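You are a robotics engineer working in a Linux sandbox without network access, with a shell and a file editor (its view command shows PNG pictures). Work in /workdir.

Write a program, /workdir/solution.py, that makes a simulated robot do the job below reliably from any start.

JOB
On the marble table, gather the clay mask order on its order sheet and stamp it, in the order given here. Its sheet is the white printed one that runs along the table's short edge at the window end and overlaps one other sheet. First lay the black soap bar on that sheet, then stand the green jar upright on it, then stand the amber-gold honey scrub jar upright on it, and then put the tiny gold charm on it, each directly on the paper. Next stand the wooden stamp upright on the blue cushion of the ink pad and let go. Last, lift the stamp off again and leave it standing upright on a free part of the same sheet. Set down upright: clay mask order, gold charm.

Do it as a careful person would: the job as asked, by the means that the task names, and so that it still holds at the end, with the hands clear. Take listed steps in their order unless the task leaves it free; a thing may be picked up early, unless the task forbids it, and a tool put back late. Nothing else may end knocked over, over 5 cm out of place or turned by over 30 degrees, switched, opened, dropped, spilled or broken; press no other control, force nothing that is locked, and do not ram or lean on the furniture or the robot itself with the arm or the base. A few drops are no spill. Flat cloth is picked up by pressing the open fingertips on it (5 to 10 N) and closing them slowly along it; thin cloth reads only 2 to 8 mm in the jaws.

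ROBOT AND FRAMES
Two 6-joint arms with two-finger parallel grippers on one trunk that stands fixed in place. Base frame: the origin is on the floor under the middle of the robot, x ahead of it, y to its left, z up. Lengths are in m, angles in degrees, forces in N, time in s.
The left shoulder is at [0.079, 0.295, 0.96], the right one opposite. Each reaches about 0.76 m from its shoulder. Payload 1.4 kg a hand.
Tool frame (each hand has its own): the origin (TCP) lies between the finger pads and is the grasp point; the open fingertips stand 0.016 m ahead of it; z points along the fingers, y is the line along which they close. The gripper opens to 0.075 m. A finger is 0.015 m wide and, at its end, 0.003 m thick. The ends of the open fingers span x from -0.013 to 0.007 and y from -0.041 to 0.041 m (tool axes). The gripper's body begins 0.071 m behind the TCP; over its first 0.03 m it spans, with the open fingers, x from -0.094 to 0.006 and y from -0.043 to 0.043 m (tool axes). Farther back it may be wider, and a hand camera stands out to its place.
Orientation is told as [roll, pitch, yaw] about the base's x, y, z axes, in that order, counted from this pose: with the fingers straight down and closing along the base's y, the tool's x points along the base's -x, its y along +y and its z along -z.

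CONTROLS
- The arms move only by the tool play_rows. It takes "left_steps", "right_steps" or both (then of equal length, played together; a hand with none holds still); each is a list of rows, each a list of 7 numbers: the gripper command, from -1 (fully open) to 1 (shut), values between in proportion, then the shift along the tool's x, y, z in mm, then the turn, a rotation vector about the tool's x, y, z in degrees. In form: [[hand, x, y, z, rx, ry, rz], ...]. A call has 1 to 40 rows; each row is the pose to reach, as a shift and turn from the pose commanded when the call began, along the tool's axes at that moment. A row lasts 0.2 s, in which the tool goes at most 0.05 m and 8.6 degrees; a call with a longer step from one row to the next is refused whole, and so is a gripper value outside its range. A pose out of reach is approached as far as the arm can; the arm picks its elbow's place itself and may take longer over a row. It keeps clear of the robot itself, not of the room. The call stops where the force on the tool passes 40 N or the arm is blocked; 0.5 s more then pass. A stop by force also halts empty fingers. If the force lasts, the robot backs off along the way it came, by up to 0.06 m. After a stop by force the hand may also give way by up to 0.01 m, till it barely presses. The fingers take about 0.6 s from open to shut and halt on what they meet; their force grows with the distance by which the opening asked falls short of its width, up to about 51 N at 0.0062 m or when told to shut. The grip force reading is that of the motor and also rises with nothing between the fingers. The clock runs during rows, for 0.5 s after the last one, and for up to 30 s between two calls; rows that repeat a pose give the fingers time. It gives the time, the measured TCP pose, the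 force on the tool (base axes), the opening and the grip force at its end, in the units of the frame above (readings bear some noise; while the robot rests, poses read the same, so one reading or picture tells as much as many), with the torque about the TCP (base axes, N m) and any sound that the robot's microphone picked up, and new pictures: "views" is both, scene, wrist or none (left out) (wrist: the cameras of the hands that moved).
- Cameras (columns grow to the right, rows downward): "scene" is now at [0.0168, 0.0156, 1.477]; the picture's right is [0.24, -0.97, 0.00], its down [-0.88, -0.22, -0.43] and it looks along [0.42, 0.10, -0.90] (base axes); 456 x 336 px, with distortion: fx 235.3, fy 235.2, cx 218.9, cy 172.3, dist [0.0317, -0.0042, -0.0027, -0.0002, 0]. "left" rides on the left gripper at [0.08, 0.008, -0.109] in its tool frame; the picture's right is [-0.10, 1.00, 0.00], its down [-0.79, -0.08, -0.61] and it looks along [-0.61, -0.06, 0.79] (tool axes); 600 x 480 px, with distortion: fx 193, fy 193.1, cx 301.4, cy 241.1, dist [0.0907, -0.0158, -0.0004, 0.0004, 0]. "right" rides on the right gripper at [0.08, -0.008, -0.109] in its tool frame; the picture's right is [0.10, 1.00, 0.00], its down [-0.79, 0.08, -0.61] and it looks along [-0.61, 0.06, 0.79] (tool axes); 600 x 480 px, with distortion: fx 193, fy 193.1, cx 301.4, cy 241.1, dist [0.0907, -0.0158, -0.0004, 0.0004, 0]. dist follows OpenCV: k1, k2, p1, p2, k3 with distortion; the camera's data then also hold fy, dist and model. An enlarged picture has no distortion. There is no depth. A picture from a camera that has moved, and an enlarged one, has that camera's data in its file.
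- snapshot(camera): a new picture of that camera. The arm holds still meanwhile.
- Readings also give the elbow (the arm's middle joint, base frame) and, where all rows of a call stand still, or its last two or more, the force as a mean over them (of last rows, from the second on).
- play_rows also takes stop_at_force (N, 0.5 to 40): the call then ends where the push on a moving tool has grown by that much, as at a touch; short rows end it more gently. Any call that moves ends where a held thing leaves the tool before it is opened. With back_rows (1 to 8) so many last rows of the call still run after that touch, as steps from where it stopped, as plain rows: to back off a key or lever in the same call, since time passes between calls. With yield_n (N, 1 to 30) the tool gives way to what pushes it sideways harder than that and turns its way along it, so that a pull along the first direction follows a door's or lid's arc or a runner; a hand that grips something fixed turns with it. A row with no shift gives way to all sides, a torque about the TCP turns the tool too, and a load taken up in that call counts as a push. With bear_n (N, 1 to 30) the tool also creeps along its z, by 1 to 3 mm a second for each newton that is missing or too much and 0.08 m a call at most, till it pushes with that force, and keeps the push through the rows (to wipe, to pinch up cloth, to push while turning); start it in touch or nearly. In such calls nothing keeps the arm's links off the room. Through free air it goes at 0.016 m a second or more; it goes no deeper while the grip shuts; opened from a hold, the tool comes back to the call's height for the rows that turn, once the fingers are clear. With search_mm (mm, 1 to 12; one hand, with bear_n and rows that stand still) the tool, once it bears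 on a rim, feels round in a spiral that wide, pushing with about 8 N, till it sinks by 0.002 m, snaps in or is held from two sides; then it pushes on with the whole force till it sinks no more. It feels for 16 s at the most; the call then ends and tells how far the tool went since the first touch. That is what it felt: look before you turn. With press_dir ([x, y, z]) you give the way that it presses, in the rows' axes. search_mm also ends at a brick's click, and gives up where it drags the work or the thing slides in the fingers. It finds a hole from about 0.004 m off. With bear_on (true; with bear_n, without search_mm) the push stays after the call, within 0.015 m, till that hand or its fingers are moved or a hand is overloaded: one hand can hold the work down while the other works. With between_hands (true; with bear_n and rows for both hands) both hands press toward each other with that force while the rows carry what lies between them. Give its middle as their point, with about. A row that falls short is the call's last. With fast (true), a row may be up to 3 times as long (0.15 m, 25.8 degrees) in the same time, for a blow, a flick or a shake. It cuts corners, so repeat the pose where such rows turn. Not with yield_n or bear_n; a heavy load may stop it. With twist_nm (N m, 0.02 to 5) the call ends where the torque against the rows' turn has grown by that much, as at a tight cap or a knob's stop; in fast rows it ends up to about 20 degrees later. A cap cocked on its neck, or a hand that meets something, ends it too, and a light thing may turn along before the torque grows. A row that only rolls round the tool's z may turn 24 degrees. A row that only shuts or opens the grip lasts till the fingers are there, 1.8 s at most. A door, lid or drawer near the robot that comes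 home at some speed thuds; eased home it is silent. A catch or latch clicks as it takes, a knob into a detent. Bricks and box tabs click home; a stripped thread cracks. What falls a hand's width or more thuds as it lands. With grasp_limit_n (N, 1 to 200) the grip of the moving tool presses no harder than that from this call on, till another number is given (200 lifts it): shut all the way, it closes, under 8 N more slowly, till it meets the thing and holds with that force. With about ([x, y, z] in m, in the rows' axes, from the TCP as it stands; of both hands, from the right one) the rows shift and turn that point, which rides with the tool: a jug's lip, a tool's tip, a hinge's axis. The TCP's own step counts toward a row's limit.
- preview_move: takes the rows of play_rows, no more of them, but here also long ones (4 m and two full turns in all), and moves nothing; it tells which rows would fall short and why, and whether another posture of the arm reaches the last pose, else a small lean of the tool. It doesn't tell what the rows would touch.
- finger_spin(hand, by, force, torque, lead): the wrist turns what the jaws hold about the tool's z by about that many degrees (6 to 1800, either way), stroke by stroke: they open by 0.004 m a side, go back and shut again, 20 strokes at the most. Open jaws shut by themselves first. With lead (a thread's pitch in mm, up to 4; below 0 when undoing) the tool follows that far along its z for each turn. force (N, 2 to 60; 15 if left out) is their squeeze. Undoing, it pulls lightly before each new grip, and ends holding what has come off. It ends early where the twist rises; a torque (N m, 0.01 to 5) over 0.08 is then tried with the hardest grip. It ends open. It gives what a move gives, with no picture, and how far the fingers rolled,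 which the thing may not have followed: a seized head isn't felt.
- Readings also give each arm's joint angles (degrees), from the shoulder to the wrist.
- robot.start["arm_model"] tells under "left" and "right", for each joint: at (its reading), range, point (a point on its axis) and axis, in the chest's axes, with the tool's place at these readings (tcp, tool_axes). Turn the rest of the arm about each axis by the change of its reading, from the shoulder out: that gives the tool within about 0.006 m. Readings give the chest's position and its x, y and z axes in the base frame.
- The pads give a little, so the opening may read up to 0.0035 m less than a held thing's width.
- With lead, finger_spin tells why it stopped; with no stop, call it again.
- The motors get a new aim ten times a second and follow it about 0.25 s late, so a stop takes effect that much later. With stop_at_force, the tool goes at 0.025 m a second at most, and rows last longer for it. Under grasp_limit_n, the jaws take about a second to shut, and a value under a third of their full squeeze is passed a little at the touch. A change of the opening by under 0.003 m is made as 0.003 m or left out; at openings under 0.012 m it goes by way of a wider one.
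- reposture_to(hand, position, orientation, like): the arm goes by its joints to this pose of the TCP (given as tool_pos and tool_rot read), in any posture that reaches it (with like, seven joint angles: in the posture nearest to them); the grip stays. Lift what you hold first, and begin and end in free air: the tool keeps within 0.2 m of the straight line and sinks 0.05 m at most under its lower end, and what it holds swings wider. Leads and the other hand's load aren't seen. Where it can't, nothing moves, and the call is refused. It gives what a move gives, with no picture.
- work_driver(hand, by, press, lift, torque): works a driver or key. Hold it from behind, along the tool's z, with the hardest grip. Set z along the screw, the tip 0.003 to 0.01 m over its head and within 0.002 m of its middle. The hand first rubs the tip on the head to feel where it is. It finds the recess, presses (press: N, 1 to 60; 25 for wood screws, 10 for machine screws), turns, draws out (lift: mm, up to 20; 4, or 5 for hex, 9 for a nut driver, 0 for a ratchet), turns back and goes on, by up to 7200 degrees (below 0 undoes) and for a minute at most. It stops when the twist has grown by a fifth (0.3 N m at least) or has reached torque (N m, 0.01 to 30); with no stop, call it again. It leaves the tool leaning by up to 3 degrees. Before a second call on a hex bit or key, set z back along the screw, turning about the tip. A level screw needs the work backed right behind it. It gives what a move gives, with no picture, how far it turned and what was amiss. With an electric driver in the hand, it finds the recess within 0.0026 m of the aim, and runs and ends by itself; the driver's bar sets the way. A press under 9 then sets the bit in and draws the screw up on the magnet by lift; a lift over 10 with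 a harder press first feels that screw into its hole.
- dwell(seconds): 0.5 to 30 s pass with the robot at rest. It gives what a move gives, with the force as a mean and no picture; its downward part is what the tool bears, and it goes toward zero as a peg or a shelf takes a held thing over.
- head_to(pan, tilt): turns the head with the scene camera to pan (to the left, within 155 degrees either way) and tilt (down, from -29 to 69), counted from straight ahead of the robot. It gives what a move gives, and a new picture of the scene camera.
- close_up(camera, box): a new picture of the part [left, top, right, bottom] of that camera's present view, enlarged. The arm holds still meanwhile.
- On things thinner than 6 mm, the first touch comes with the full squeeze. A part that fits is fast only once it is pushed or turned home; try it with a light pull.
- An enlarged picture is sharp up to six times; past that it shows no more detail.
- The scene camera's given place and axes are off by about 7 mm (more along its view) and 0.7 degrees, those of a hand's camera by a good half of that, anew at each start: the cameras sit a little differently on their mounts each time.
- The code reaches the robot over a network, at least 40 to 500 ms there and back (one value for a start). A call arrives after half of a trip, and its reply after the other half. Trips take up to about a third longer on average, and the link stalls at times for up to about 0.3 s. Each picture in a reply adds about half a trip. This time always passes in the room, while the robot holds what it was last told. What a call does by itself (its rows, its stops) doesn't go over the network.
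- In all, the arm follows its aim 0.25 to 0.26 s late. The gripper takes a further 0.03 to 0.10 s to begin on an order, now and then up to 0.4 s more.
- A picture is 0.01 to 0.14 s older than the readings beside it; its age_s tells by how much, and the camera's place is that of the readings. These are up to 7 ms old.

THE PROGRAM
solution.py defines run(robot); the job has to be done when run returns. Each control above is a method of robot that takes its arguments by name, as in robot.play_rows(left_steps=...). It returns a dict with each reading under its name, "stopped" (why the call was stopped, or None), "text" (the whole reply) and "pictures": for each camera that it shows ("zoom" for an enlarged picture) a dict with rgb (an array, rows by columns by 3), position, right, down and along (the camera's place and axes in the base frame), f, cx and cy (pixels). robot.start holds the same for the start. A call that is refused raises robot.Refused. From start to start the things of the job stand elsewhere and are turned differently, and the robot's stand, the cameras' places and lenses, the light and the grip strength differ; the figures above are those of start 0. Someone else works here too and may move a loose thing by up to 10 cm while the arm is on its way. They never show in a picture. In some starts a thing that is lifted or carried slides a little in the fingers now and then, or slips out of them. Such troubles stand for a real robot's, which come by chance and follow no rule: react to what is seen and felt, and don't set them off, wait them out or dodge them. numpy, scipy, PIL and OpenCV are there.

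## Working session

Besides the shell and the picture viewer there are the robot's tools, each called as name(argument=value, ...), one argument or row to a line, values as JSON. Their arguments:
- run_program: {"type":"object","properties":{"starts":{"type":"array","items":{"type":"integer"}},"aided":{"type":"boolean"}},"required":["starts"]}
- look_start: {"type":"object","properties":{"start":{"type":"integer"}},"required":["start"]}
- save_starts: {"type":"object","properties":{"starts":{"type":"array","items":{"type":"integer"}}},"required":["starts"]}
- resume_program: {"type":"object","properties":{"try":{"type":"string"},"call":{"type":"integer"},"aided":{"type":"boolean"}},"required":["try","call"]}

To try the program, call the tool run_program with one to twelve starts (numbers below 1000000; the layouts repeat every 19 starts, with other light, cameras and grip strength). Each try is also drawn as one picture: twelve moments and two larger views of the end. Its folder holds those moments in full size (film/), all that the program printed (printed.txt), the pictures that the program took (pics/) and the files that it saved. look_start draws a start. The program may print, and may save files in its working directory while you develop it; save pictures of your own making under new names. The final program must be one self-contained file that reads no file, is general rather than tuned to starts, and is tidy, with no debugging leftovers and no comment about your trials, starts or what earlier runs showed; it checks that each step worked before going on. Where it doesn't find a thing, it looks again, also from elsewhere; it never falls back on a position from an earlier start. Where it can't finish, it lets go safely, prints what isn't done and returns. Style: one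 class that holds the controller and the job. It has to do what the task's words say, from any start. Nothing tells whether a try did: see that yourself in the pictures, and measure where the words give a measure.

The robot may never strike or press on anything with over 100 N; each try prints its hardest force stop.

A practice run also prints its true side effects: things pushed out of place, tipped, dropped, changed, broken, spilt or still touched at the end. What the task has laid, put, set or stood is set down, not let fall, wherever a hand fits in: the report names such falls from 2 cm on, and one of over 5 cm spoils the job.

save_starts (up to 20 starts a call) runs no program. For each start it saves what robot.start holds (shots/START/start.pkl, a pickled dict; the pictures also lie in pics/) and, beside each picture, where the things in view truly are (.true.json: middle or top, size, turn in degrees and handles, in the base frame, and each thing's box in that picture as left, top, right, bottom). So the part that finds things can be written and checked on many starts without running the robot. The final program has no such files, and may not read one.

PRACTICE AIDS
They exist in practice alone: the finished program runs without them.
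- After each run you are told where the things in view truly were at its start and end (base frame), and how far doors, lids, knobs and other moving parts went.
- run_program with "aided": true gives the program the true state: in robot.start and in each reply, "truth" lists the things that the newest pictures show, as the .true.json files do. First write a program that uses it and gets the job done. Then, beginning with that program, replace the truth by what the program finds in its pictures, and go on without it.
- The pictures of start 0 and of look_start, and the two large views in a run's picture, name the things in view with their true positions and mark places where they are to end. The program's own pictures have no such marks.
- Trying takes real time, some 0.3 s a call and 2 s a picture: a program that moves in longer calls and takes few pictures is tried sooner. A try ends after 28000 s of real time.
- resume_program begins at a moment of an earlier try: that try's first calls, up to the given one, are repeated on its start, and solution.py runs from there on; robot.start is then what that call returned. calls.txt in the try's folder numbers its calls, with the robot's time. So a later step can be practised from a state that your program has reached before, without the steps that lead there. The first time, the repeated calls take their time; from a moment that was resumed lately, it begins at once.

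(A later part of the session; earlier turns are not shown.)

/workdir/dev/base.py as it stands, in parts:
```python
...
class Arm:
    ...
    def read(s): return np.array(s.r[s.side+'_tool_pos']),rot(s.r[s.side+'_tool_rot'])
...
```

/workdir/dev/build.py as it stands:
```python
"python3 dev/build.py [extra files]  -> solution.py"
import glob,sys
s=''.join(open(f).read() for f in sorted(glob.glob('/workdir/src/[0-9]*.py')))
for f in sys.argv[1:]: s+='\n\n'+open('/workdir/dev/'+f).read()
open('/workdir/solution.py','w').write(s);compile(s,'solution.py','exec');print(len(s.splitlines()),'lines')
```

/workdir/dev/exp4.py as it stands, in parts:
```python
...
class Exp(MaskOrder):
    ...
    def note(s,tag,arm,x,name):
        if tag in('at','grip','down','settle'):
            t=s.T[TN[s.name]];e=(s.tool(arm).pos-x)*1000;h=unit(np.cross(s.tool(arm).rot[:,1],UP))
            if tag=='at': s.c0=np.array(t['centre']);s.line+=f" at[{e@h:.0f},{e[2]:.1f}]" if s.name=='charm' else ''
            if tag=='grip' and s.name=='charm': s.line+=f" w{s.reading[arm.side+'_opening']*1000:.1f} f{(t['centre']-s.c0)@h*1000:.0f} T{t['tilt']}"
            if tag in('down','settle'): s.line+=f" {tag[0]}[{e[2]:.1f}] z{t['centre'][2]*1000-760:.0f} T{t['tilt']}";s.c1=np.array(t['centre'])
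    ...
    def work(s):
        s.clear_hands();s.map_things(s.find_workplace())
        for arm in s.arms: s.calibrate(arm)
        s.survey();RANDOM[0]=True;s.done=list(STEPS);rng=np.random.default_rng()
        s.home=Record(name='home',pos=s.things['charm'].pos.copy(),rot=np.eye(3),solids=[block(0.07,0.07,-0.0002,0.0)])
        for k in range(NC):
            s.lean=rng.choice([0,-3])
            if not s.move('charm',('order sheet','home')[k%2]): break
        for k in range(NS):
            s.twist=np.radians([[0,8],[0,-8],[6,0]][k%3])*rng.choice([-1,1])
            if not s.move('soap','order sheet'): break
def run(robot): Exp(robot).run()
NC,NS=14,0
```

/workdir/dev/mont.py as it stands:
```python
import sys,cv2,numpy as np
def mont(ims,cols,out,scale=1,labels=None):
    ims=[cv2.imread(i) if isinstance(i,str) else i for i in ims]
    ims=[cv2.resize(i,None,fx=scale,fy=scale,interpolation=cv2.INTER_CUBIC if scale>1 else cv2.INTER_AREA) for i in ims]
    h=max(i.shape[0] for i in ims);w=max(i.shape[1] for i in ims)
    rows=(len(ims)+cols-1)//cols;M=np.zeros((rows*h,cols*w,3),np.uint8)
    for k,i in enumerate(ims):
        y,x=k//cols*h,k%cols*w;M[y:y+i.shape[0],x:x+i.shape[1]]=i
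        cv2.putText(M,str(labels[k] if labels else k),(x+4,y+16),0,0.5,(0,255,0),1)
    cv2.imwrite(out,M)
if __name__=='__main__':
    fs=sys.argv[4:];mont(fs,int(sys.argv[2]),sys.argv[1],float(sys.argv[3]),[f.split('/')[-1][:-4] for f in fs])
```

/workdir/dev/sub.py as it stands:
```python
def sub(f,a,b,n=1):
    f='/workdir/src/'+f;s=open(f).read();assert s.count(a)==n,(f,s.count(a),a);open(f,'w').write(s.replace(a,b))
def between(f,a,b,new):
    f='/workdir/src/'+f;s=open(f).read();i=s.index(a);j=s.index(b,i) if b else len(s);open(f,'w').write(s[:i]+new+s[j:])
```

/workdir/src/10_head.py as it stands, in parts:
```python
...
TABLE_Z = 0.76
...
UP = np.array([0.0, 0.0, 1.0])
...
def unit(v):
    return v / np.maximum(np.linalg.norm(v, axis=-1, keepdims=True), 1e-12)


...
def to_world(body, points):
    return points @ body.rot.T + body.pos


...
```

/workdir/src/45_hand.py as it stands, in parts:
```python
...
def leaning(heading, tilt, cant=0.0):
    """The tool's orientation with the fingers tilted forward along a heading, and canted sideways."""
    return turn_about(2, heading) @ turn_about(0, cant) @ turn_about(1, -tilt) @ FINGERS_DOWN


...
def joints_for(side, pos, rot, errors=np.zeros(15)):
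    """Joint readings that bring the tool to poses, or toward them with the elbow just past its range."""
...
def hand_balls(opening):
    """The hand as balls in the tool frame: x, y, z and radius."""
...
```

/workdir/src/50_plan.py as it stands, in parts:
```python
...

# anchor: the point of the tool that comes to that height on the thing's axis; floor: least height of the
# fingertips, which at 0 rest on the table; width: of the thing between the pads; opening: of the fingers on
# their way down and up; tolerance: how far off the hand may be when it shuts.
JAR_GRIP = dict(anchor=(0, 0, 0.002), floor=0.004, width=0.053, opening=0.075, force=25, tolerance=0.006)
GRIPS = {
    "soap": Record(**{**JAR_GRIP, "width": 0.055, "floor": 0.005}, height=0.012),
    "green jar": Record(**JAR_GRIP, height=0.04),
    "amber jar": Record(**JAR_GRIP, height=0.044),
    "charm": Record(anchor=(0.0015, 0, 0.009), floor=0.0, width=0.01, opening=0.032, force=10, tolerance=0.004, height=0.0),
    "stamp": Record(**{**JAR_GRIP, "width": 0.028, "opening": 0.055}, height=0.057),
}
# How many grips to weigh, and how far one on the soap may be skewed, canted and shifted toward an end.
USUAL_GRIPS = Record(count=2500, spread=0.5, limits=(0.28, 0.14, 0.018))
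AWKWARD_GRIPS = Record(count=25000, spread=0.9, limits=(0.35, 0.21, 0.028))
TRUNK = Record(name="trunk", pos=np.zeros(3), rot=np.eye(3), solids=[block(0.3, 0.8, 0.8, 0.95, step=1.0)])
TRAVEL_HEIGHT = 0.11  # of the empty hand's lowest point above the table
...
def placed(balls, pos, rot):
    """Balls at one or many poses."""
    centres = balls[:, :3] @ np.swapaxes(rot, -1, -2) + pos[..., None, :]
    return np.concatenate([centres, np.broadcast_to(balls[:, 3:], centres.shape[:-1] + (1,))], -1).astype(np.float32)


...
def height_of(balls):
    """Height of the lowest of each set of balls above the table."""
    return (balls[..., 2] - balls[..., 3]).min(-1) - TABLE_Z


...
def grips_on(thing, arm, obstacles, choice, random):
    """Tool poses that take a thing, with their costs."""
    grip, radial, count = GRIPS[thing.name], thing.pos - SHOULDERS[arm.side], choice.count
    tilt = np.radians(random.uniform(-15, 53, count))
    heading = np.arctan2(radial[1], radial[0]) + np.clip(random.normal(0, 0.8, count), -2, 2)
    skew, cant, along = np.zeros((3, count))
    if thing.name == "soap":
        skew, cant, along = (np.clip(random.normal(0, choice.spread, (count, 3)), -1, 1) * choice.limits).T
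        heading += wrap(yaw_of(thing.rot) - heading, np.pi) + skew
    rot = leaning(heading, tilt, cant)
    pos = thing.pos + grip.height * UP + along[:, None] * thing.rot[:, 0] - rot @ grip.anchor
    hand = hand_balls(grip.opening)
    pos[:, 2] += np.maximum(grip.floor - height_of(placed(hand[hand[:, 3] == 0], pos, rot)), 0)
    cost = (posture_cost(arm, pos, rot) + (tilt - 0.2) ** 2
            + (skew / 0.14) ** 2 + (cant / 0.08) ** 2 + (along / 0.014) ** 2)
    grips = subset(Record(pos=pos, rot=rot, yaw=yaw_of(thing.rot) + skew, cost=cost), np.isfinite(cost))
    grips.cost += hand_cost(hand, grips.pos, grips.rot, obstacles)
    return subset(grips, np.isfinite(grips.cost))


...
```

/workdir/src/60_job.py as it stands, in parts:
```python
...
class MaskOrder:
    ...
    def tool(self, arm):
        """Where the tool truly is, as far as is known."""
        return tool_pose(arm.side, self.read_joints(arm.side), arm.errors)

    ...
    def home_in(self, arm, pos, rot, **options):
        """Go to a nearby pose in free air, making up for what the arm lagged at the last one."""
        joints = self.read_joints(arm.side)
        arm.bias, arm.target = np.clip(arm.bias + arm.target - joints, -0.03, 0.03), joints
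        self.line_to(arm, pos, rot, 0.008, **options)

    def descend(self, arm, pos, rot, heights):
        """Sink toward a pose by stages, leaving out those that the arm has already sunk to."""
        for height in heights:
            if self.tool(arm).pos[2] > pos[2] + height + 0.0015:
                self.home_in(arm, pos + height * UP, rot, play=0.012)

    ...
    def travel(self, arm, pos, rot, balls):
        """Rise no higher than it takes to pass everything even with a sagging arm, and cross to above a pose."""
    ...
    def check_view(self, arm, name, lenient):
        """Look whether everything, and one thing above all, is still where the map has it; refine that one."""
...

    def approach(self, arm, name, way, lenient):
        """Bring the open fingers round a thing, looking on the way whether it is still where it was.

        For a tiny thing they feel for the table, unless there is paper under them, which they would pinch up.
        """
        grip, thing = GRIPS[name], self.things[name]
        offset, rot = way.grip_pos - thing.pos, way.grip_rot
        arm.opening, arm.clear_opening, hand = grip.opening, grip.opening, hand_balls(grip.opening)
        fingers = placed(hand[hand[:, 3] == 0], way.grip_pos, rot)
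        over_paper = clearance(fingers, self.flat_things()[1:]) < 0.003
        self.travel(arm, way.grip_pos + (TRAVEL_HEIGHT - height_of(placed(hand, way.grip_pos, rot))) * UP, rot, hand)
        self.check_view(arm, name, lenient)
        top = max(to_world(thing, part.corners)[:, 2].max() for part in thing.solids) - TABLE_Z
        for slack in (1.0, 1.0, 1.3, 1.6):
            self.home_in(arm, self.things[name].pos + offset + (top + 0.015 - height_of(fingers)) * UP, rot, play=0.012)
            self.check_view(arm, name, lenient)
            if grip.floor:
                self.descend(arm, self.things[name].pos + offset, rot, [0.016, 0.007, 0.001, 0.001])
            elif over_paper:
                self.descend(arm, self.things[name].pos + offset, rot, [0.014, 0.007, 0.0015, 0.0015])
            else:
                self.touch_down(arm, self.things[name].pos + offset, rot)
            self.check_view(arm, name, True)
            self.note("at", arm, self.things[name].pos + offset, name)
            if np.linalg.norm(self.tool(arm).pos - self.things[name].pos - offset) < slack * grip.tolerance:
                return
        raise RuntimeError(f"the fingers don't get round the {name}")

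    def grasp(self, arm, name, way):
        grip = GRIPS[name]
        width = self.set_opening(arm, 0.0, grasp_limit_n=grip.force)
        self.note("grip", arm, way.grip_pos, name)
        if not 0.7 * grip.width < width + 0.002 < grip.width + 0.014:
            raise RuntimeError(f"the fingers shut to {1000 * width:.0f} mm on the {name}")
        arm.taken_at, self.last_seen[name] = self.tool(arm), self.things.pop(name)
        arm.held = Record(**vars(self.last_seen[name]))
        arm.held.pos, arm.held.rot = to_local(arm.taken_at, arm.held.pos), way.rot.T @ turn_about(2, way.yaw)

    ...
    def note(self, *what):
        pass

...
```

run_program(
  starts=[214,220],
  aided=true,
)

```text
start 214: the program ran to its end; ended at 147 s after 84 calls; force stops 0; side effects: gold charm is still touched; picture: runs/062_start214/film.png
truly, at the start (base frame, m): soap bar middle [0.66, -0.247, 0.772], turned -30.0 degrees; clay mask order sheet middle [0.563, 0.021, 0.76], its own corners [[0.536, 0.201, 0.76], [0.385, 0.055, 0.76], [0.591, -0.159, 0.76], [0.742, -0.013, 0.76]], 100% lying open; clay mask jar middle [0.46, -0.092, 0.784], turned -135.0 degrees; scrub jar middle [0.396, -0.028, 0.786], turned -135.0 degrees; small gold charm middle [0.539, -0.172, 0.769], turned 177.0 degrees; rubber stamp middle [0.469, 0.21, 0.798], turned -58.0 degrees; ink pad top [0.286, 0.047, 0.774], turned -45.0 degrees; ink pad middle [0.312, 0.073, 0.768], turned -45.0 degrees; jar lid middle [0.396, -0.028, 0.809], turned -135.0 degrees; jar lid middle [0.456, 0.336, 0.807], turned -120.0 degrees; cream jar middle [0.456, 0.336, 0.785], turned -120.0 degrees; jar lid middle [0.46, -0.092, 0.805], turned -135.0 degrees
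truly, at the end (base frame, m): soap bar middle [0.66, -0.247, 0.772], turned -30.0 degrees; clay mask order sheet middle [0.563, 0.021, 0.76], its own corners [[0.536, 0.201, 0.76], [0.385, 0.055, 0.76], [0.591, -0.159, 0.76], [0.742, -0.013, 0.76]], 100% lying open; clay mask jar middle [0.46, -0.092, 0.784], turned -135.0 degrees; scrub jar middle [0.396, -0.028, 0.786], turned -135.0 degrees; small gold charm middle [0.556, -0.165, 0.77], turned -169.0 degrees; rubber stamp middle [0.469, 0.21, 0.798], turned -58.0 degrees; ink pad top [0.286, 0.047, 0.774], turned -45.0 degrees; jar lid middle [0.46, -0.092, 0.805], turned -135.0 degrees; jar lid middle [0.396, -0.028, 0.809], turned -135.0 degrees; bath salts order sheet middle [0.715, 0.09, 0.76], its own corners [[0.681, -0.089, 0.76], [0.894, 0.117, 0.76], [0.749, 0.268, 0.76], [0.535, 0.062, 0.76]], 100% lying open; packed mailer middle [0.855, -0.196, 0.782], turned -135.0 degrees; ink pad middle [0.312, 0.073, 0.768], turned -45.0 degrees; jar lid middle [0.456, 0.336, 0.807], turned -120.0 degrees; cream jar middle [0.456, 0.336, 0.785], turned -120.0 degrees
tilt 45.0
z0 -0.5: (-0,3.6)w6.2/6 m5 (-1,2.3)w5.9/7 m4 (-1,5.1)w5.9/6 (0,7.1)w5.6/6 m2 (1,13.2)w0.9/14
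z0 -0.6: (3,3.3)w6.2/6 m-2 (-1,3.8)w6.5/6 T11 (6,7.1)w0.6/39 m-3
z0 -0.6: (-2,2.2)w6.2/6 (-1,5.5)w6.2/7 LOST at -2.084745533976957 6.282823074584942 [0.007 0.002 0.   ] in row 3 (right hand): the held thing left the tool; the com

start 220: the program ran to its end; ended at 755 s after 406 calls; force stops 0; side effects: none; picture: runs/062_start220/film.png
truly, at the start (base frame, m): soap bar middle [0.536, -0.241, 0.772], turned 91.0 degrees; clay mask order sheet middle [0.663, 0.016, 0.76], its own corners [[0.771, 0.163, 0.76], [0.561, 0.167, 0.76], [0.555, -0.13, 0.76], [0.765, -0.134, 0.76]], 100% lying open; clay mask jar middle [0.51, 0.01, 0.784], turned 180.0 degrees; scrub jar middle [0.51, 0.1, 0.786], turned 180.0 degrees; small gold charm middle [0.538, -0.113, 0.769], turned 99.0 degrees; rubber stamp middle [0.661, 0.266, 0.798], turned -63.0 degrees; ink pad top [0.502, 0.305, 0.774], turned -76.0 degrees; jar lid middle [0.51, 0.1, 0.809], turned -180.0 degrees; jar lid middle [0.51, 0.01, 0.805], turned 180.0 degrees; ink pad middle [0.537, 0.314, 0.768], turned -76.0 degrees
truly, at the end (base frame, m): soap bar middle [0.536, -0.241, 0.772], turned 91.0 degrees; clay mask order sheet middle [0.679, 0.027, 0.76], its own corners [[0.783, 0.176, 0.76], [0.573, 0.174, 0.76], [0.575, -0.123, 0.76], [0.785, -0.121, 0.76]], 100% lying open; clay mask jar middle [0.51, 0.01, 0.784], turned 180.0 degrees; scrub jar middle [0.51, 0.1, 0.786], turned 180.0 degrees; small gold charm middle [0.558, -0.1, 0.769], turned 121.0 degrees; rubber stamp middle [0.661, 0.266, 0.798], turned -63.0 degrees; ink pad top [0.502, 0.305, 0.774], turned -76.0 degrees; ink pad middle [0.537, 0.314, 0.768], turned -76.0 degrees
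tilt 45.0
z0 -0.1: (-0,2.6)w6.7/7 m4 (2,6.8)w6.2/19 (1,6.3)w6.7/7 (0,7.1)w6.0/40 (-2,8.3)w6.4/6
z0 -0.4: (5,5.3)w6.0/24 (-2,1.3)w5.8/7 m6 (4,6.2)w6.5/7 (-2,4.5)w6.0/51 (9,16.5)w0.1/0
z0 -0.6: (-1,3.8)w6.2/33 m4 T5 (-3,2.9)w6.2/31 (-2,6.0)w6.8/6 (-2,9.4)w6.4/6 (-3,8.7)w6.5/7
z0 0.5: (3,2.7)w6.2/23 (4,7.5)w6.2/26 (6,5.5)w6.5/7 (-2,3.0)w6.1/45 (9,13.6)w6.5/7
z0 -0.7: (-3,3.1)w6.8/7 (-4,5.2)w6.1/40 (-4,6.2)w6.7/8 (-4,8.1)w6.5/7 (-3,10.6)w6.0/23
z0 0.2: (6,5.1)w6.5/8 (5,1.7)w6.2/23 m-4 (4,4.0)w6.2/28 (5,7.8)w6.5/6 (8,10.4)w6.0/21
z0 -0.8: (-6,1.9)w5.8/6 (-8,3.5)w0.0/39
tilt 28.0
z0 -0.9: (2,5.7)w6.5/6 (-3,2.5)w7.0/18 (3,9.1)w6.4/7 (-1,6.4)w6.5/6 (1,10.6)w6.4/7
z0 0.1: (3,4.6)w6.5/6 (-1,3.5)w6.2/42 m2 (3,5.1)w6.4/6 (3,8.0)w6.5/6 (-0,9.1)w6.1/23
z0 -0.7: (-4,2.2)w7.1/7 (2,8.5)w6.6/8 (-5,3.1)w6.6/22 m2 (2,13.9)w6.1/21 (-7,5.2)w6.0/50
z0 -0.6: (4,2.5)w6.7/7 (1,3.3)w8.2/4 (6,7.5)w6.5/7 (0,4.1)w7.4/2 m2 (10,16.2)w0.0/43
z0 -0.8: (0,4.3)w6.5/33 (-7,3.1)w6.4/24 m2 (-3,6.2)w6.6/7 (-6,6.2)w6.4/20 (-3,13.4)w6.5/7
z0 -0.4: (9,7.6)w6.5/8 (5,1.1)w6.2/21 (5,8.4)w6.5/7 (4,3.9)w6.2/23 (4,8.7)w6.5/6
z0 -0.7: (-7,2.1)w6.5/25 (-7,2.9)w6.8/7 (-4,9.6)w6.5/8 (-10,4.3)w6.5/7 (-1,15.5)w6.5/7
```

```bash
cd /workdir; cat dev/lib.py | head -40; cat dev/feas.py | head -40; python3 - <<'E'
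exec(open('/workdir/dev/lib.py').read())
for d in np.arange(0.44,0.64,0.02):
    row=[]
    for t in (0,10,15,20,25,30,35,40,45):
        rot=leaning(0.0,np.radians(t));pos=np.array([0.06+d,-0.3,0.764])-rot@[0.0035,0,0.016];q=joints_for('right',pos,rot)
        row.append(f"{t}:{np.degrees(q[2]):.0f}/{np.degrees(q[3]):.0f}")
    print(round(d,2),*row)
E
```

```text
import glob,pickle,sys,time
for _f in sorted(glob.glob('/workdir/src/[0-9]*.py')): exec(compile(open(_f).read(),_f,'exec'))
sys.path.insert(0,'/workdir/dev')
from mont import mont
np.set_printoptions(precision=4,suppress=True,linewidth=200)
def draw(view,things,scale=1,fit=True):
    im=np.clip(view.rgb[...,::-1],0,255).astype(np.uint8).copy()
    im[view.blind>0]=im[view.blind>0]//2+np.array([40,0,0],np.uint8)
    im=cv2.resize(im,None,fx=scale,fy=scale,interpolation=cv2.INTER_CUBIC)
    line=outline(view,things)
    if len(line.points):
        off,seen=edge_offsets(view,line,3)
        for p,o,s in zip(line.pixels,off,seen):
            q=((p+0.5)*scale-0.5)*8
            cv2.circle(im,(int(q[0]),int(q[1])),6,(0,255,0) if s and abs(o)<1.2 else (0,0,255),-1,cv2.LINE_AA,3)
    return im
TRUE={'soap bar':'soap','clay mask jar':'green jar','scrub jar':'amber jar','cream jar':'cream jar','small gold charm':'charm','rubber stamp':'stamp','ink pad':'ink pad','clay mask order sheet':'order sheet'}
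def truth_of(replies):
    T={}
    for r in replies:
        for t in r.get('truth',[]):
            n=TRUE.get(t['name'])
            if n=='ink pad':
                if 'top' in t: T[n]=(np.array(t['top']),t['yaw'])
            elif n: T[n]=(np.array(t['centre']),t.get('yaw',0))
    return T
def load_log(run):
    log=pickle.load(open(f'/workdir/runs/{run}/log.pkl','rb'))
    for n,kw,r in log:
        for p in r.get('pictures',{}).values(): p['rgb']=cv2.imdecode(p['rgb'],1)
    return log
class Replay:
    class Refused(Exception): pass
    def __init__(s,run): s.log=load_log(run);s.start=s.log[0][2];s.i=0
    def __getattr__(s,name):
        def f(**kw):
            s.i+=1
            if s.i>=len(s.log): raise EOFError
            n,k,r=s.log[s.i];assert n==name,(s.i,n,name);return r
        return f
exec(open('/workdir/dev/lib.py').read());exec(open('/workdir/dev/worlds.py').read())
import collections
rng=np.random.default_rng(int(sys.argv[1]));C=collections.Counter();bad=[]
for n in range(38,57):
    J0=world(n,n)
    for k,(name,onto) in enumerate(STEPS):
        for rep in range(3):
          for who in ([name] if onto!='ink pad' else [name,onto]) if k<5 else []:
            J=copy.copy(J0);J.things=dict(J0.things);shove(J,who,rng)
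            w=J.plan([(name,onto)]);C[who,'n']+=1
            if w is None: C[who,'none']+=1;bad.append((n,k,who,J));print(n,who,J.things[who].pos[:2].round(3),round(np.degrees(yaw_of(J.things[who].rot))),flush=True)
        w=J0.plan(STEPS[k:k+3]) or J0.plan(STEPS[k:k+1])
        if w is None: print('BASE none',n,name);J0.things.pop(name);continue
        J0.things[name]=set_down_as(name,w)
print(sorted(C.items()));pickle.dump([(n,k,who,vars(J)) for n,k,who,J in bad],open(f'/workdir/dev/bad{sys.argv[1]}.pkl','wb'))
0.44 0:62/59 10:82/40 15:91/31 20:98/22 25:106/13 30:112/4 35:119/-5 40:125/-15 45:130/-25
0.46 0:50/65 10:74/44 15:83/34 20:92/25 25:99/16 30:106/7 35:113/-3 40:119/-12 45:125/-22
0.48 0:33/73 10:64/48 15:75/38 20:84/28 25:93/19 30:100/9 35:107/-0 40:113/-10 45:119/-20
0.5 0:33/73 10:53/54 15:66/42 20:76/32 25:85/22 30:94/12 35:101/3 40:108/-7 45:113/-17
0.52 0:33/73 10:36/62 15:55/48 20:67/36 25:78/26 30:86/16 35:94/6 40:101/-4 45:108/-14
0.54 0:33/73 10:33/64 15:39/56 20:56/42 25:69/30 30:79/20 35:87/9 40:95/-1 45:101/-11
0.56 0:33/72 10:33/63 15:33/58 20:42/49 25:58/35 30:70/24 35:79/13 40:88/3 45:95/-8
0.58 0:33/72 10:33/63 15:33/58 20:33/53 25:44/42 30:60/29 35:71/17 40:80/6 45:88/-4
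0.6 0:33/72 10:33/63 15:33/58 20:33/53 25:33/48 30:46/35 35:61/22 40:71/11 45:80/-0
0.62 0:33/72 10:33/63 15:33/58 20:33/53 25:33/47 30:33/42 35:48/29 40:61/16 45:71/4
```

```bash
cd /workdir; for k in soap "green jar" "amber jar" stamp; do for t in at grip down; do echo -n "$t $k: "; cat runs/060_*/notes.txt | grep " $t $k " | sed 's/.*'"$k"' \[\([^]]*\)\].*/\1/' | awk '{printf "(%.0f %.1f) ",sqrt($1*$1+$2*$2),$3}'; echo; done; done
```

```text
at soap: (2 3.0) (4 -3.4) (1 2.3) (2 -0.7) (2 -0.8) (3 -3.7) (3 -0.6) (1 0.5) (2 -2.3) (2 2.5) (1 1.7) (0 1.6) 
grip soap: (5 -0.4) (4 -2.1) (3 2.1) (2 -2.3) (1 -1.3) (3 -3.4) (2 -1.3) (1 -1.4) (1 -2.4) (2 1.3) (1 0.3) (2 2.9) 
down soap: (0 0.7) (2 -0.3) (4 0.6) (3 4.2) (4 0.4) (1 0.9) (2 1.4) (1 0.2) (2 1.1) (2 -0.5) (2 0.1) (1 4.9) 
at green jar: (2 0.8) (0 -0.9) (0 -0.3) (2 0.6) (1 1.3) (3 -3.9) (1 -0.9) (1 -0.9) (2 -0.3) (1 0.9) (1 0.5) (0 1.6) 
grip green jar: (2 0.6) (1 -1.4) (1 -0.5) (1 -1.8) (1 -1.0) (3 -3.6) (1 -1.5) (1 -1.2) (3 -4.0) (1 -3.2) (1 -2.0) (1 -2.1) 
down green jar: (1 1.3) (1 0.9) (1 1.2) (2 0.6) (0 -0.3) (1 0.9) (1 0.8) (1 1.1) (1 1.5) (2 1.5) (1 0.7) (1 1.6) 
at amber jar: (0 0.9) (2 1.6) (1 0.5) (2 2.0) (2 1.8) (1 2.3) (2 0.3) (0 1.7) (2 1.0) (2 0.6) (0 -1.4) (1 0.3) 
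grip amber jar: (1 -0.6) (3 -0.8) (1 0.0) (2 0.6) (1 -0.4) (1 1.2) (2 -0.6) (2 1.9) (2 -2.3) (2 -0.8) (0 -0.7) (1 -3.2) 
down amber jar: (2 1.2) (1 0.1) (0 0.1) (2 3.8) (1 0.0) (1 0.8) (3 -0.0) (1 0.1) (0 0.2) (3 0.5) (1 -0.1) (3 0.8) 
at stamp: (0 0.1) (1 1.0) (1 -0.2) (2 0.6) (1 -0.5) (1 1.7) (2 0.8) (2 -0.8) (1 0.8) (1 1.7) (1 0.3) (2 1.9) (0 0.0) (1 1.6) (0 1.3) (1 1.3) (2 -1.6) (1 1.2) (2 0.7) (1 -0.2) (0 1.8) (1 2.2) 
grip stamp: (2 -0.4) (1 0.5) (1 -0.3) (1 -0.8) (0 -1.7) (2 -1.0) (1 -2.0) (3 -2.2) (1 -1.8) (0 0.1) (2 -1.5) (1 -0.8) (2 -1.7) (1 -1.0) (1 1.1) (1 0.5) (1 -5.7) (2 0.8) (2 -2.9) (1 -0.2) (0 0.5) (1 0.4) 
down stamp: (1 1.2) (1 -1.3) (1 0.4) (1 -0.9) (1 1.4) (1 -0.5) (0 0.5) (1 1.1) (1 1.0) (1 1.3) (0 0.4) (1 0.6) (1 0.5) (0 -0.6) (0 0.9) (2 1.0) (1 -1.1) (1 1.2) (1 0.8) (0 -1.5) (1 1.4) (4 3.6) 
```

```bash
cd /workdir; python3 - <<'E'
exec(open('dev/sub.py').read())
f='50_plan.py'
between(f,"# anchor: the point","# How many grips",'''# anchor: the point of the tool that comes to that height on the thing's axis; floor: least height of the
# fingertips; width: of the thing between the pads; opening: of the fingers on their way down and up;
# tolerance: how far off the hand may be, along x, y and z, when it shuts; tilt_cost: weight of a leaning hand.
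JAR_GRIP = dict(anchor=(0, 0, 0.002), floor=0.004, width=0.053, opening=0.075, force=25, tolerance=0.006, tilt_cost=1)
GRIPS = {
    "soap": Record(**{**JAR_GRIP, "width": 0.055, "floor": 0.005}, height=0.012),
    "green jar": Record(**JAR_GRIP, height=0.04),
    "amber jar": Record(**JAR_GRIP, height=0.044),
    # The charm is a bell, to be taken by its waist: pinched at its flared rim, it shoots out of the fingers.
    "charm": Record(anchor=(0, 0, 0.009), floor=0.0045, width=0.008, opening=0.032, force=6,
                    tolerance=(0.003, 0.003, 0.002), tilt_cost=12, height=0.0),
    "stamp": Record(**{**JAR_GRIP, "width": 0.028, "opening": 0.055}, height=0.057),
}
''')
sub(f,"+ (tilt - 0.2) ** 2","+ grip.tilt_cost * (tilt - 0.2) ** 2")
f='60_job.py'
between(f,"    def approach(self","    def grasp(self",'''    def approach(self, arm, name, way, lenient):
        """Bring the open fingers round a thing, looking on the way whether it is still where it was."""
        grip, thing = GRIPS[name], self.things[name]
        offset, rot = way.grip_pos - thing.pos, way.grip_rot
        arm.opening, arm.clear_opening, hand = grip.opening, grip.opening, hand_balls(grip.opening)
        lowest = height_of(placed(hand, way.grip_pos, rot))
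        self.travel(arm, way.grip_pos + (TRAVEL_HEIGHT - lowest) * UP, rot, hand)
        self.check_view(arm, name, lenient)
        top = max(to_world(thing, part.corners)[:, 2].max() for part in thing.solids) - TABLE_Z
        above = (top + 0.015 - height_of(placed(hand[hand[:, 3] == 0], way.grip_pos, rot))) * UP
        for slack in (1.0, 1.0, 1.0, 1.2, 1.2, 1.4, 1.4, 1.6):
            self.home_in(arm, self.things[name].pos + offset + above, rot, play=0.012)
            self.check_view(arm, name, lenient)
            self.descend(arm, self.things[name].pos + offset, rot, [0.016, 0.007, 0.0, 0.0])
            self.check_view(arm, name, True)
            self.note("at", arm, self.things[name].pos + offset, name)
            if np.linalg.norm((self.tool(arm).pos - self.things[name].pos - offset) / grip.tolerance) < slack:
                return
        raise RuntimeError(f"the fingers don't get round the {name}")

''')
s=open('dev/exp4.py').read()
s=s.replace('''s.line+=f" at[{e@h:.0f},{e[2]:.1f}]" if s.name=='charm' else \'\'''','''s.x=x;s.line+=f" [{e@h:.0f},{e[2]:.1f}]" if s.name=='charm' else \'\'''')
s=s.replace('''s.line+=f" w{s.reading''','''e=(s.tool(arm).pos-s.x)*1000;s.line+=f" g[{e@h:.0f},{e[2]:.1f}] w{s.reading''')
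s=s.replace("s.lean=rng.choice([0,-3])","s.lean=rng.choice([0,0,-10])").replace("NC,NS=14,0","NC,NS=10,0")
s=s.replace("h=unit(np.cross(s.tool(arm).rot[:,1],UP))\n","h=unit(np.cross(s.tool(arm).rot[:,1],UP))\n")
open('dev/exp4.py','w').write(s)
E
python3 dev/build.py exp4.py
```

```text
1526 lines
```

run_program(
  starts=[213,218,214,210],
  aided=true,
)

```text
start 213: the program ran to its end; ended at 562 s after 335 calls; force stops 0; side effects: none; picture: runs/063_start213/film.png
truly, at the start (base frame, m): soap bar middle [0.656, -0.261, 0.772], turned 16.0 degrees; clay mask order sheet middle [0.599, -0.014, 0.76], its own corners [[0.571, 0.165, 0.76], [0.42, 0.02, 0.76], [0.626, -0.194, 0.76], [0.777, -0.048, 0.76]], 100% lying open; clay mask jar middle [0.495, -0.127, 0.784], turned -135.0 degrees; scrub jar middle [0.431, -0.064, 0.786], turned -135.0 degrees; small gold charm middle [0.591, -0.211, 0.769], turned 27.0 degrees; rubber stamp middle [0.44, 0.136, 0.798], turned 131.0 degrees; ink pad top [0.286, 0.147, 0.774], turned -149.0 degrees; ink pad middle [0.304, 0.116, 0.768], turned -149.0 degrees; jar lid middle [0.431, -0.064, 0.809], turned -135.0 degrees; jar lid middle [0.491, 0.301, 0.807], turned -120.0 degrees; cream jar middle [0.491, 0.301, 0.785], turned -120.0 degrees; jar lid middle [0.495, -0.127, 0.805], turned -135.0 degrees
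truly, at the end (base frame, m): soap bar middle [0.656, -0.261, 0.772], turned 16.0 degrees; clay mask order sheet middle [0.601, -0.016, 0.76], its own corners [[0.571, 0.164, 0.76], [0.422, 0.016, 0.76], [0.631, -0.195, 0.76], [0.78, -0.047, 0.76]], 100% lying open; clay mask jar middle [0.495, -0.127, 0.784], turned -135.0 degrees; scrub jar middle [0.431, -0.064, 0.786], turned -135.0 degrees; small gold charm middle [0.601, -0.201, 0.769], turned -12.0 degrees; rubber stamp middle [0.44, 0.136, 0.798], turned 131.0 degrees; ink pad top [0.286, 0.147, 0.774], turned -149.0 degrees; jar lid middle [0.491, 0.301, 0.807], turned -120.0 degrees; cream jar middle [0.491, 0.301, 0.785], turned -120.0 degrees; ink pad middle [0.304, 0.116, 0.768], turned -149.0 degrees
c>o r t19 [1,1.6] g[-1,-3.2] w6.1 f1 T0 d[1.2] z11 T1 => T0 mv0 sh1 
c>h r t20 [-0,-2.7] [-2,-1.2] g[-3,-1.7] w6.1 f1 T1 d[-1.0] z9 T0 => T0 mv0 sh0 
c>o r t18 [-0,-1.6] g[-2,-3.5] w6.5 f1 T0 d[0.9] z10 T2 => T0 mv1 sh0 
c>h r t18 [0,1.3] g[-1,-1.9] w6.5 f1 T1 d[-1.0] z9 T0 => T0 mv0 sh0 
c>o r t17 [0,-0.2] g[-1,-3.0] w6.1 f0 T0 d[0.8] z9 T0 => T3 mv0 sh3 
c>h r t18 [-1,0.2] g[1,-0.6] w6.1 f2 T8 d[-0.1] z9 T0 => T0 mv0 sh6 
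c>o r t34 [-0,-0.2] g[-1,-3.4] w6.5 f2 T1 d[0.5] z10 T2 => T0 mv0 sh0 
c>h r t36 [1,1.8] g[-0,-0.2] w6.3 f0 T1 d[0.6] z11 T1 => T0 mv1 sh0 
c>o r t18 [-1,-2.1] [-0,0.8] g[0,-0.3] w6.3 f0 T1 d[-0.7] z9 T0 => T0 mv0 sh0 
c>h r t20 [-3,-3.1] [1,2.0] [-2,-3.1] [1,-1.3] g[0,-1.8] w7.1 f-1 T0 d[1.5] z10 T2 => T0 mv0 sh0

start 218: the program ran to its end; ended at 724 s after 336 calls; force stops 0; side effects: none; picture: runs/063_start218/film.png
truly, at the start (base frame, m): soap bar middle [0.656, -0.205, 0.772], turned 170.0 degrees; clay mask order sheet middle [0.563, 0.092, 0.76], its own corners [[0.536, 0.271, 0.76], [0.385, 0.126, 0.76], [0.591, -0.088, 0.76], [0.742, 0.058, 0.76]], 100% lying open; clay mask jar middle [0.46, -0.021, 0.784], turned -135.0 degrees; scrub jar middle [0.396, 0.042, 0.786], turned -135.0 degrees; small gold charm middle [0.555, -0.09, 0.769], turned 61.0 degrees; rubber stamp middle [0.367, 0.306, 0.798], turned 80.0 degrees; ink pad top [0.319, 0.156, 0.774], turned 57.0 degrees; ink pad middle [0.289, 0.176, 0.768], turned 57.0 degrees; jar lid middle [0.396, 0.042, 0.809], turned -135.0 degrees; jar lid middle [0.456, 0.407, 0.807], turned -120.0 degrees; cream jar middle [0.456, 0.407, 0.785], turned -120.0 degrees; jar lid middle [0.46, -0.021, 0.805], turned -135.0 degrees; placemat middle [0.692, 0.399, 0.762], its own corners [[0.608, 0.622, 0.762], [0.544, 0.395, 0.762], [0.62, 0.173, 0.763], [0.817, 0.394, 0.762]], 100% lying open; bath salts order sheet middle [0.715, 0.16, 0.76], its own corners [[0.68, -0.018, 0.76], [0.894, 0.188, 0.76], [0.749, 0.339, 0.76], [0.535, 0.133, 0.76]], 100% lying open
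truly, at the end (base frame, m): soap bar middle [0.656, -0.205, 0.772], turned 170.0 degrees; clay mask order sheet middle [0.563, 0.089, 0.76], its own corners [[0.534, 0.269, 0.76], [0.384, 0.121, 0.76], [0.593, -0.09, 0.76], [0.743, 0.057, 0.76]], 100% lying open; clay mask jar middle [0.46, -0.021, 0.784], turned -135.0 degrees; scrub jar middle [0.396, 0.042, 0.786], turned -135.0 degrees; small gold charm middle [0.556, -0.079, 0.769], turned 21.0 degrees; rubber stamp middle [0.367, 0.306, 0.798], turned 80.0 degrees; ink pad top [0.319, 0.156, 0.774], turned 57.0 degrees; jar lid middle [0.456, 0.407, 0.807], turned -120.0 degrees; cream jar middle [0.456, 0.407, 0.785], turned -120.0 degrees; ink pad middle [0.289, 0.176, 0.768], turned 57.0 degrees
c>o r t36 [-1,-0.9] g[2,0.5] w6.2 f1 T1 d[-0.5] z9 T1 => T0 mv1 sh0 
c>h r t32 [-1,-2.6] [-1,-3.9] [0,1.1] g[1,1.2] w6.2 f1 T1 d[-0.1] z12 T1 => T0 mv1 sh4 
c>o r t22 [1,-1.1] g[1,-1.5] w6.2 f0 T1 d[1.1] z11 T1 => T0 mv1 sh0 
c>h r t31 [-1,1.1] g[-0,-0.6] w6.6 f-1 T0 d[-2.1] z9 T1 => T0 mv0 sh0 
c>o r t34 [0,-1.3] g[-1,-3.0] w6.6 f0 T0 d[0.3] z9 T0 => T2 mv1 sh1 
c>h r t35 [0,-0.1] g[0,-1.7] w6.6 f-0 T4 d[1.0] z12 T6 => T0 mv1 sh0 
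c>o r t24 [-2,-3.7] [-0,-0.6] g[-2,-3.7] w6.6 f-1 T0 d[0.1] z10 T2 => T0 mv0 sh1 
c>h r t21 [-3,-1.9] [-1,0.4] g[0,1.5] w5.9 f0 T0 d[-0.6] z9 T0 => T0 mv0 sh0 
c>o r t22 [0,-2.1] [-4,2.0] [-0,1.2] g[-1,-1.1] w6.2 f0 T0 d[1.4] z10 T0 => T0 mv0 sh0 
c>h r t22 [-2,-1.0] g[-2,-1.9] w6.6 f-0 T0 d[-0.4] z11 T1 => T0 mv1 sh0

start 214: the program ran to its end; ended at 546 s after 301 calls; force stops 0; side effects: none; picture: runs/063_start214/film.png
truly, at the start (base frame, m): soap bar middle [0.66, -0.247, 0.772], turned -30.0 degrees; clay mask order sheet middle [0.563, 0.021, 0.76], its own corners [[0.536, 0.201, 0.76], [0.385, 0.055, 0.76], [0.591, -0.159, 0.76], [0.742, -0.013, 0.76]], 100% lying open; clay mask jar middle [0.46, -0.092, 0.784], turned -135.0 degrees; scrub jar middle [0.396, -0.028, 0.786], turned -135.0 degrees; small gold charm middle [0.539, -0.172, 0.769], turned 177.0 degrees; rubber stamp middle [0.469, 0.21, 0.798], turned -58.0 degrees; ink pad top [0.286, 0.047, 0.774], turned -45.0 degrees; ink pad middle [0.312, 0.073, 0.768], turned -45.0 degrees; jar lid middle [0.396, -0.028, 0.809], turned -135.0 degrees; jar lid middle [0.456, 0.336, 0.807], turned -120.0 degrees; cream jar middle [0.456, 0.336, 0.785], turned -120.0 degrees; jar lid middle [0.46, -0.092, 0.805], turned -135.0 degrees
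truly, at the end (base frame, m): soap bar middle [0.66, -0.247, 0.772], turned -30.0 degrees; clay mask order sheet middle [0.564, 0.022, 0.76], its own corners [[0.536, 0.202, 0.76], [0.385, 0.055, 0.76], [0.592, -0.158, 0.76], [0.743, -0.011, 0.76]], 100% lying open; clay mask jar middle [0.46, -0.092, 0.784], turned -135.0 degrees; scrub jar middle [0.396, -0.028, 0.786], turned -135.0 degrees; small gold charm middle [0.541, -0.161, 0.769], turned -149.0 degrees; rubber stamp middle [0.469, 0.21, 0.798], turned -58.0 degrees; ink pad top [0.286, 0.047, 0.774], turned -45.0 degrees; jar lid middle [0.456, 0.336, 0.807], turned -120.0 degrees; cream jar middle [0.456, 0.336, 0.785], turned -120.0 degrees
c>o r t36 !the charm is not where it was => T0 mv585 sh0 
c>h r t36 [-1,-0.9] g[-0,-1.0] w6.2 f0 T0 d[0.3] z10 T0 => T0 mv1 sh0 
c>o r t39 [-0,-0.6] g[0,-1.5] w6.5 f0 T0 d[1.1] z10 T1 => T0 mv4 sh0 
c>h r t34 [-1,-0.0] g[-1,-0.9] w6.2 f-0 T0 d[0.5] z11 T0 => T0 mv0 sh0 
c>o r t16 [-2,-1.3] g[-3,-3.5] w6.5 f0 T1 d[0.5] z9 T0 => T0 mv1 sh3 
c>h r t17 [-2,-3.7] [-1,-2.8] [0,0.7] g[-2,-3.2] w6.2 f0 T1 d[-0.2] z10 T0 => T0 mv1 sh0 
c>o r t19 [0,0.6] g[0,-1.9] w6.2 f-1 T0 d[1.1] z10 T1 => T0 mv0 sh4 
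c>h r t36 [-1,0.4] g[1,0.4] w5.9 f0 T0 d[-0.4] z9 T0 => T0 mv1 sh0 
c>o r t15 [-1,-1.5] g[-1,-3.9] w7.4 f0 T0 d[0.7] z10 T2 => T3 mv0 sh0 
c>h r t33 [0,-0.7] g[-0,-2.8] w6.8 f1 T0 d[0.5] z10 T3 => T0 mv0 sh0

start 210: the program ran to its end; ended at 208 s after 111 calls; force stops 0; side effects: gold charm tipped; picture: runs/063_start210/film.png
truly, at the start (base frame, m): soap bar middle [0.74, -0.298, 0.772], turned -162.0 degrees; clay mask order sheet middle [0.634, 0.021, 0.76], its own corners [[0.607, 0.201, 0.76], [0.455, 0.055, 0.76], [0.662, -0.159, 0.76], [0.813, -0.013, 0.76]], 100% lying open; clay mask jar middle [0.53, -0.092, 0.784], turned -135.0 degrees; scrub jar middle [0.467, -0.028, 0.786], turned -135.0 degrees; rubber stamp middle [0.494, 0.235, 0.798], turned 134.0 degrees; ink pad top [0.351, 0.147, 0.774], turned -87.0 degrees; ink pad middle [0.387, 0.148, 0.768], turned -87.0 degrees; jar lid middle [0.467, -0.028, 0.809], turned -135.0 degrees; jar lid middle [0.527, 0.336, 0.807], turned -120.0 degrees; cream jar middle [0.527, 0.336, 0.785], turned -120.0 degrees; jar lid middle [0.53, -0.092, 0.805], turned -135.0 degrees
truly, at the end (base frame, m): soap bar middle [0.74, -0.298, 0.772], turned -162.0 degrees; clay mask order sheet middle [0.635, 0.021, 0.76], its own corners [[0.607, 0.201, 0.76], [0.456, 0.055, 0.76], [0.663, -0.159, 0.76], [0.814, -0.013, 0.76]], 100% lying open; clay mask jar middle [0.53, -0.092, 0.784], turned -135.0 degrees; scrub jar middle [0.467, -0.028, 0.786], turned -135.0 degrees; small gold charm middle [0.636, 0.046, 0.764], turned -103.0 degrees; rubber stamp middle [0.494, 0.235, 0.798], turned 134.0 degrees; ink pad top [0.351, 0.147, 0.774], turned -87.0 degrees; jar lid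 middle [0.527, 0.336, 0.807], turned -120.0 degrees; cream jar middle [0.527, 0.336, 0.785], turned -120.0 degrees; ink pad middle [0.387, 0.148, 0.768], turned -87.0 degrees
c>o r t23 [-0,0.1] g[-1,-2.5] w6.5 f1 T1 d[-0.6] z9 T0 => T0 mv1 sh1 
c>h r t31 [-0,0.3] g[-1,-2.3] w6.0 f0 T1 d[-1.0] z10 T1 => T0 mv2 sh0 
c>o r t42 [2,0.6] g[0,-0.9] w6.2 f0 T2 d[0.5] z10 T2 => T104 mv70 sh1
```

```bash
cd /workdir; sed -n 88,112p runs/063_start210/calls.txt | tr '\n' ';'; ls runs/063_start210/film runs/063_start210/pics | grep -v json | tr '\n' ' '; cat dev/rel.py | head -20
```

```text
88 170.8 s snapshot;89 172.6 s play_rows;90 173.8 s play_rows;91 175.3 s play_rows;92 175.4 s snapshot;93 179.1 s play_rows;94 180.9 s play_rows;95 185.0 s play_rows;96 185.2 s snapshot;97 187.3 s play_rows;98 188.6 s play_rows;99 189.9 s play_rows;100 191.2 s play_rows;101 192.4 s play_rows;102 193.7 s play_rows;103 194.9 s play_rows;104 196.4 s play_rows;105 199.2 s play_rows;106 206.9 s play_rows;107 207.1 s snapshot;108 207.3 s close_up;109 207.5 s close_up;110 207.8 s close_up;111 208.0 s close_up;runs/063_start210/film: 00_0s.png 01_21s.png 02_41s.png 03_54s.png 04_70s.png 05_87s.png 06_106s.png 07_124s.png 08_147s.png 09_158s.png 10_189s.png 11_208s.png  runs/063_start210/pics: 000_left.png 000_right.png 000_scene.png 006_scene.png 007_zoom.png 008_zoom.png 009_zoom.png 010_zoom.png 013_left.png 015_left.png 018_left.png 023_right.png 025_right.png 028_right.png 031_scene.png 032_zoom.png 033_zoom.png 034_zoom.png 035_zoom.png 038_right.png 040_right.png 045_right.png 051_right.png 067_scene.png 068_zoom.png 069_zoom.png 070_zoom.png 071_zoom.png 074_right.png 076_right.png 081_right.png 086_right.png 101_scene.png 102_zoom.png 103_zoom.png 104_zoom.png 105_zoom.png 108_right.png 110_right.png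 114_right.png 119_right.png 132_scene.png 133_zoom.png 134_zoom.png 135_zoom.png 136_zoom.png "state of the held thing just before each release, and after"
exec(open('/workdir/dev/lib.py').read())
np.set_printoptions(precision=1)
want=sys.argv[1]
for run in sys.argv[2:]:
    log=pickle.load(open(f'/workdir/runs/{run}/log.pkl','rb'));J=MaskOrder.__new__(MaskOrder);J.reading=log[0][2];was=False;prev=None
    for i,(n,kw,r) in enumerate(log):
        J.reading={**J.reading,**r}
        if n!='play_rows': continue
        s='left' if 'left_steps' in kw else 'right';shut=kw[s+'_steps'][-1][0]>0.99;tool=J.read_tool(s)
        T=[t for t in r['truth'] if t['name'] in TRUE and 'tilt' in t and 'sheet' not in t['name']]
        if shut: prev=(tool,T,r[s+'_force'],[t for t in r['truth'] if t['name']=='clay mask order sheet'])
        elif was and prev[1]:
            t=min(prev[1],key=lambda t:np.linalg.norm(t['centre']-prev[0].pos))
            u=[x for x in T if x['name']==t['name']]
            if want in t['name'] and u:
                u=u[0];z=prev[0].rot[:,2];sh=prev[3] and prev[3][0]
                loc=''
                if sh:
                    c=np.array(sh['own_corners']);loc=(np.array([(t['centre']-c[2])@unit(c[3]-c[2]),(t['centre']-c[2])@unit(c[1]-c[2])])*1000).round()
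```

resume_program(
  try="063_start210",
  call=99,
  aided=true,
)

```text
start 210: the program crashed; ended at 190 s after 0 calls; force stops 0; side effects: gold charm is still touched; picture: runs/064_start210/film.png
truly, at the start (base frame, m): soap bar middle [0.74, -0.298, 0.772], turned -162.0 degrees; clay mask order sheet middle [0.634, 0.021, 0.76], its own corners [[0.607, 0.201, 0.76], [0.455, 0.055, 0.76], [0.662, -0.159, 0.76], [0.813, -0.013, 0.76]], 100% lying open; clay mask jar middle [0.53, -0.092, 0.784], turned -135.0 degrees; scrub jar middle [0.467, -0.028, 0.786], turned -135.0 degrees; rubber stamp middle [0.494, 0.235, 0.798], turned 134.0 degrees; ink pad top [0.351, 0.147, 0.774], turned -87.0 degrees; ink pad middle [0.387, 0.148, 0.768], turned -87.0 degrees; jar lid middle [0.467, -0.028, 0.809], turned -135.0 degrees; jar lid middle [0.527, 0.336, 0.807], turned -120.0 degrees; cream jar middle [0.527, 0.336, 0.785], turned -120.0 degrees; jar lid middle [0.53, -0.092, 0.805], turned -135.0 degrees
truly, at the end (base frame, m): soap bar middle [0.74, -0.298, 0.772], turned -162.0 degrees; clay mask order sheet middle [0.634, 0.022, 0.76], its own corners [[0.607, 0.201, 0.76], [0.456, 0.056, 0.76], [0.662, -0.158, 0.76], [0.813, -0.013, 0.76]], 100% lying open; clay mask jar middle [0.53, -0.092, 0.784], turned -135.0 degrees; scrub jar middle [0.467, -0.028, 0.786], turned -135.0 degrees; small gold charm middle [0.567, 0.056, 0.77], turned 148.0 degrees; rubber stamp middle [0.494, 0.235, 0.798], turned 134.0 degrees; ink pad top [0.351, 0.147, 0.774], turned -87.0 degrees; jar lid middle [0.467, -0.028, 0.809], turned -135.0 degrees; jar lid middle [0.53, -0.092, 0.805], turned -135.0 degrees; ink pad middle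 [0.387, 0.148, 0.768], turned -87.0 degrees; bath salts order sheet middle [0.785, 0.09, 0.76], its own corners [[0.751, -0.089, 0.76], [0.965, 0.117, 0.76], [0.819, 0.268, 0.76], [0.605, 0.062, 0.76]], 100% lying open; cream jar middle [0.527, 0.336, 0.785], turned -120.0 degrees; jar lid middle [0.527, 0.336, 0.807], turned -120.0 degrees; placemat middle [0.762, 0.329, 0.762], its own corners [[0.679, 0.551, 0.762], [0.615, 0.325, 0.762], [0.69, 0.102, 0.763], [0.887, 0.323, 0.762]], 100% lying open; packed mailer middle [0.926, -0.196, 0.782], turned -135.0 degrees
Traceback (most recent call last):
  File "solution.py", line 1525, in run
    def run(robot): Exp(robot).run()
                    ~~~^^^^^^^
  File "solution.py", line 929, in __init__
    self.arms = [self.new_arm(side) for side in SHOULDERS]
                 ~~~~~~~~~~~~^^^^^^
  File "solution.py", line 948, in new_arm
    camera = view_of(self.reading["pictures"][side])
                     ~~~~~~~~~~~~~~~~~~~~~~~~^^^^^^
KeyError: 'left'
```

```bash
cd /workdir; cat > solution.py <<'E'
def run(robot):
    r=robot.start
    print({k:r[k] for k in ('right_tool_pos','right_tool_rot','right_opening','right_force','stopped') if k in r},[t for t in r.get('truth',[]) if 'charm' in t['name']], r['text'][-200:])
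E
```

```text
(no output)
```

resume_program(
  try="063_start210",
  call=102,
  aided=true,
)

```text
start 210: the program ran to its end; ended at 194 s after 0 calls; force stops 0; side effects: gold charm tipped; picture: runs/065_start210/film.png
truly, at the start (base frame, m): soap bar middle [0.74, -0.298, 0.772], turned -162.0 degrees; clay mask order sheet middle [0.634, 0.021, 0.76], its own corners [[0.607, 0.201, 0.76], [0.455, 0.055, 0.76], [0.662, -0.159, 0.76], [0.813, -0.013, 0.76]], 100% lying open; clay mask jar middle [0.53, -0.092, 0.784], turned -135.0 degrees; scrub jar middle [0.467, -0.028, 0.786], turned -135.0 degrees; rubber stamp middle [0.494, 0.235, 0.798], turned 134.0 degrees; ink pad top [0.351, 0.147, 0.774], turned -87.0 degrees; ink pad middle [0.387, 0.148, 0.768], turned -87.0 degrees; jar lid middle [0.467, -0.028, 0.809], turned -135.0 degrees; jar lid middle [0.527, 0.336, 0.807], turned -120.0 degrees; cream jar middle [0.527, 0.336, 0.785], turned -120.0 degrees; jar lid middle [0.53, -0.092, 0.805], turned -135.0 degrees
truly, at the end (base frame, m): soap bar middle [0.74, -0.298, 0.772], turned -162.0 degrees; clay mask order sheet middle [0.635, 0.021, 0.76], its own corners [[0.607, 0.201, 0.76], [0.456, 0.055, 0.76], [0.663, -0.159, 0.76], [0.814, -0.013, 0.76]], 100% lying open; scrub jar middle [0.467, -0.028, 0.786], turned -135.0 degrees; small gold charm middle [0.636, 0.046, 0.764], turned -103.0 degrees; rubber stamp middle [0.494, 0.235, 0.798], turned 134.0 degrees; ink pad top [0.351, 0.147, 0.774], turned -87.0 degrees; jar lid middle [0.467, -0.028, 0.809], turned -135.0 degrees; ink pad middle [0.387, 0.148, 0.768], turned -87.0 degrees; bath salts order sheet middle [0.785, 0.09, 0.76], its own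 corners [[0.751, -0.089, 0.76], [0.965, 0.117, 0.76], [0.819, 0.268, 0.76], [0.606, 0.062, 0.76]], 100% lying open; cream jar middle [0.527, 0.336, 0.785], turned -120.0 degrees; jar lid middle [0.527, 0.336, 0.807], turned -120.0 degrees; placemat middle [0.762, 0.329, 0.762], its own corners [[0.679, 0.551, 0.762], [0.615, 0.325, 0.762], [0.69, 0.102, 0.763], [0.887, 0.323, 0.762]], 100% lying open; packed mailer middle [0.926, -0.196, 0.782], turned -135.0 degrees
{'right_tool_pos': [0.5582, 0.063, 0.7878], 'right_tool_rot': [3.1, -44.0, 5.1], 'right_opening': 0.0132, 'right_force': [-0.5, -1.0, 1.3], 'stopped': None} [{'name': 'small gold charm', 'centre': [0.636, 0.046, 0.764], 'size': [0.011, 0.011, 0.019], 'yaw': -103.0, 'tilt': 104, 'foot_top_z': [0.756, 0.771]}] 36, 1.0779]
right joints allow a turn about the tool's z of: [90.0, -140.0]
chest position: [0.0, 0.0, 0.96]
chest axes: [[1.0, 0.0, 0.0], [0.0, 1.0, 0.0], [0.0, 0.0, 1.0]]
head pan, tilt: [0.1, 51.9]
```

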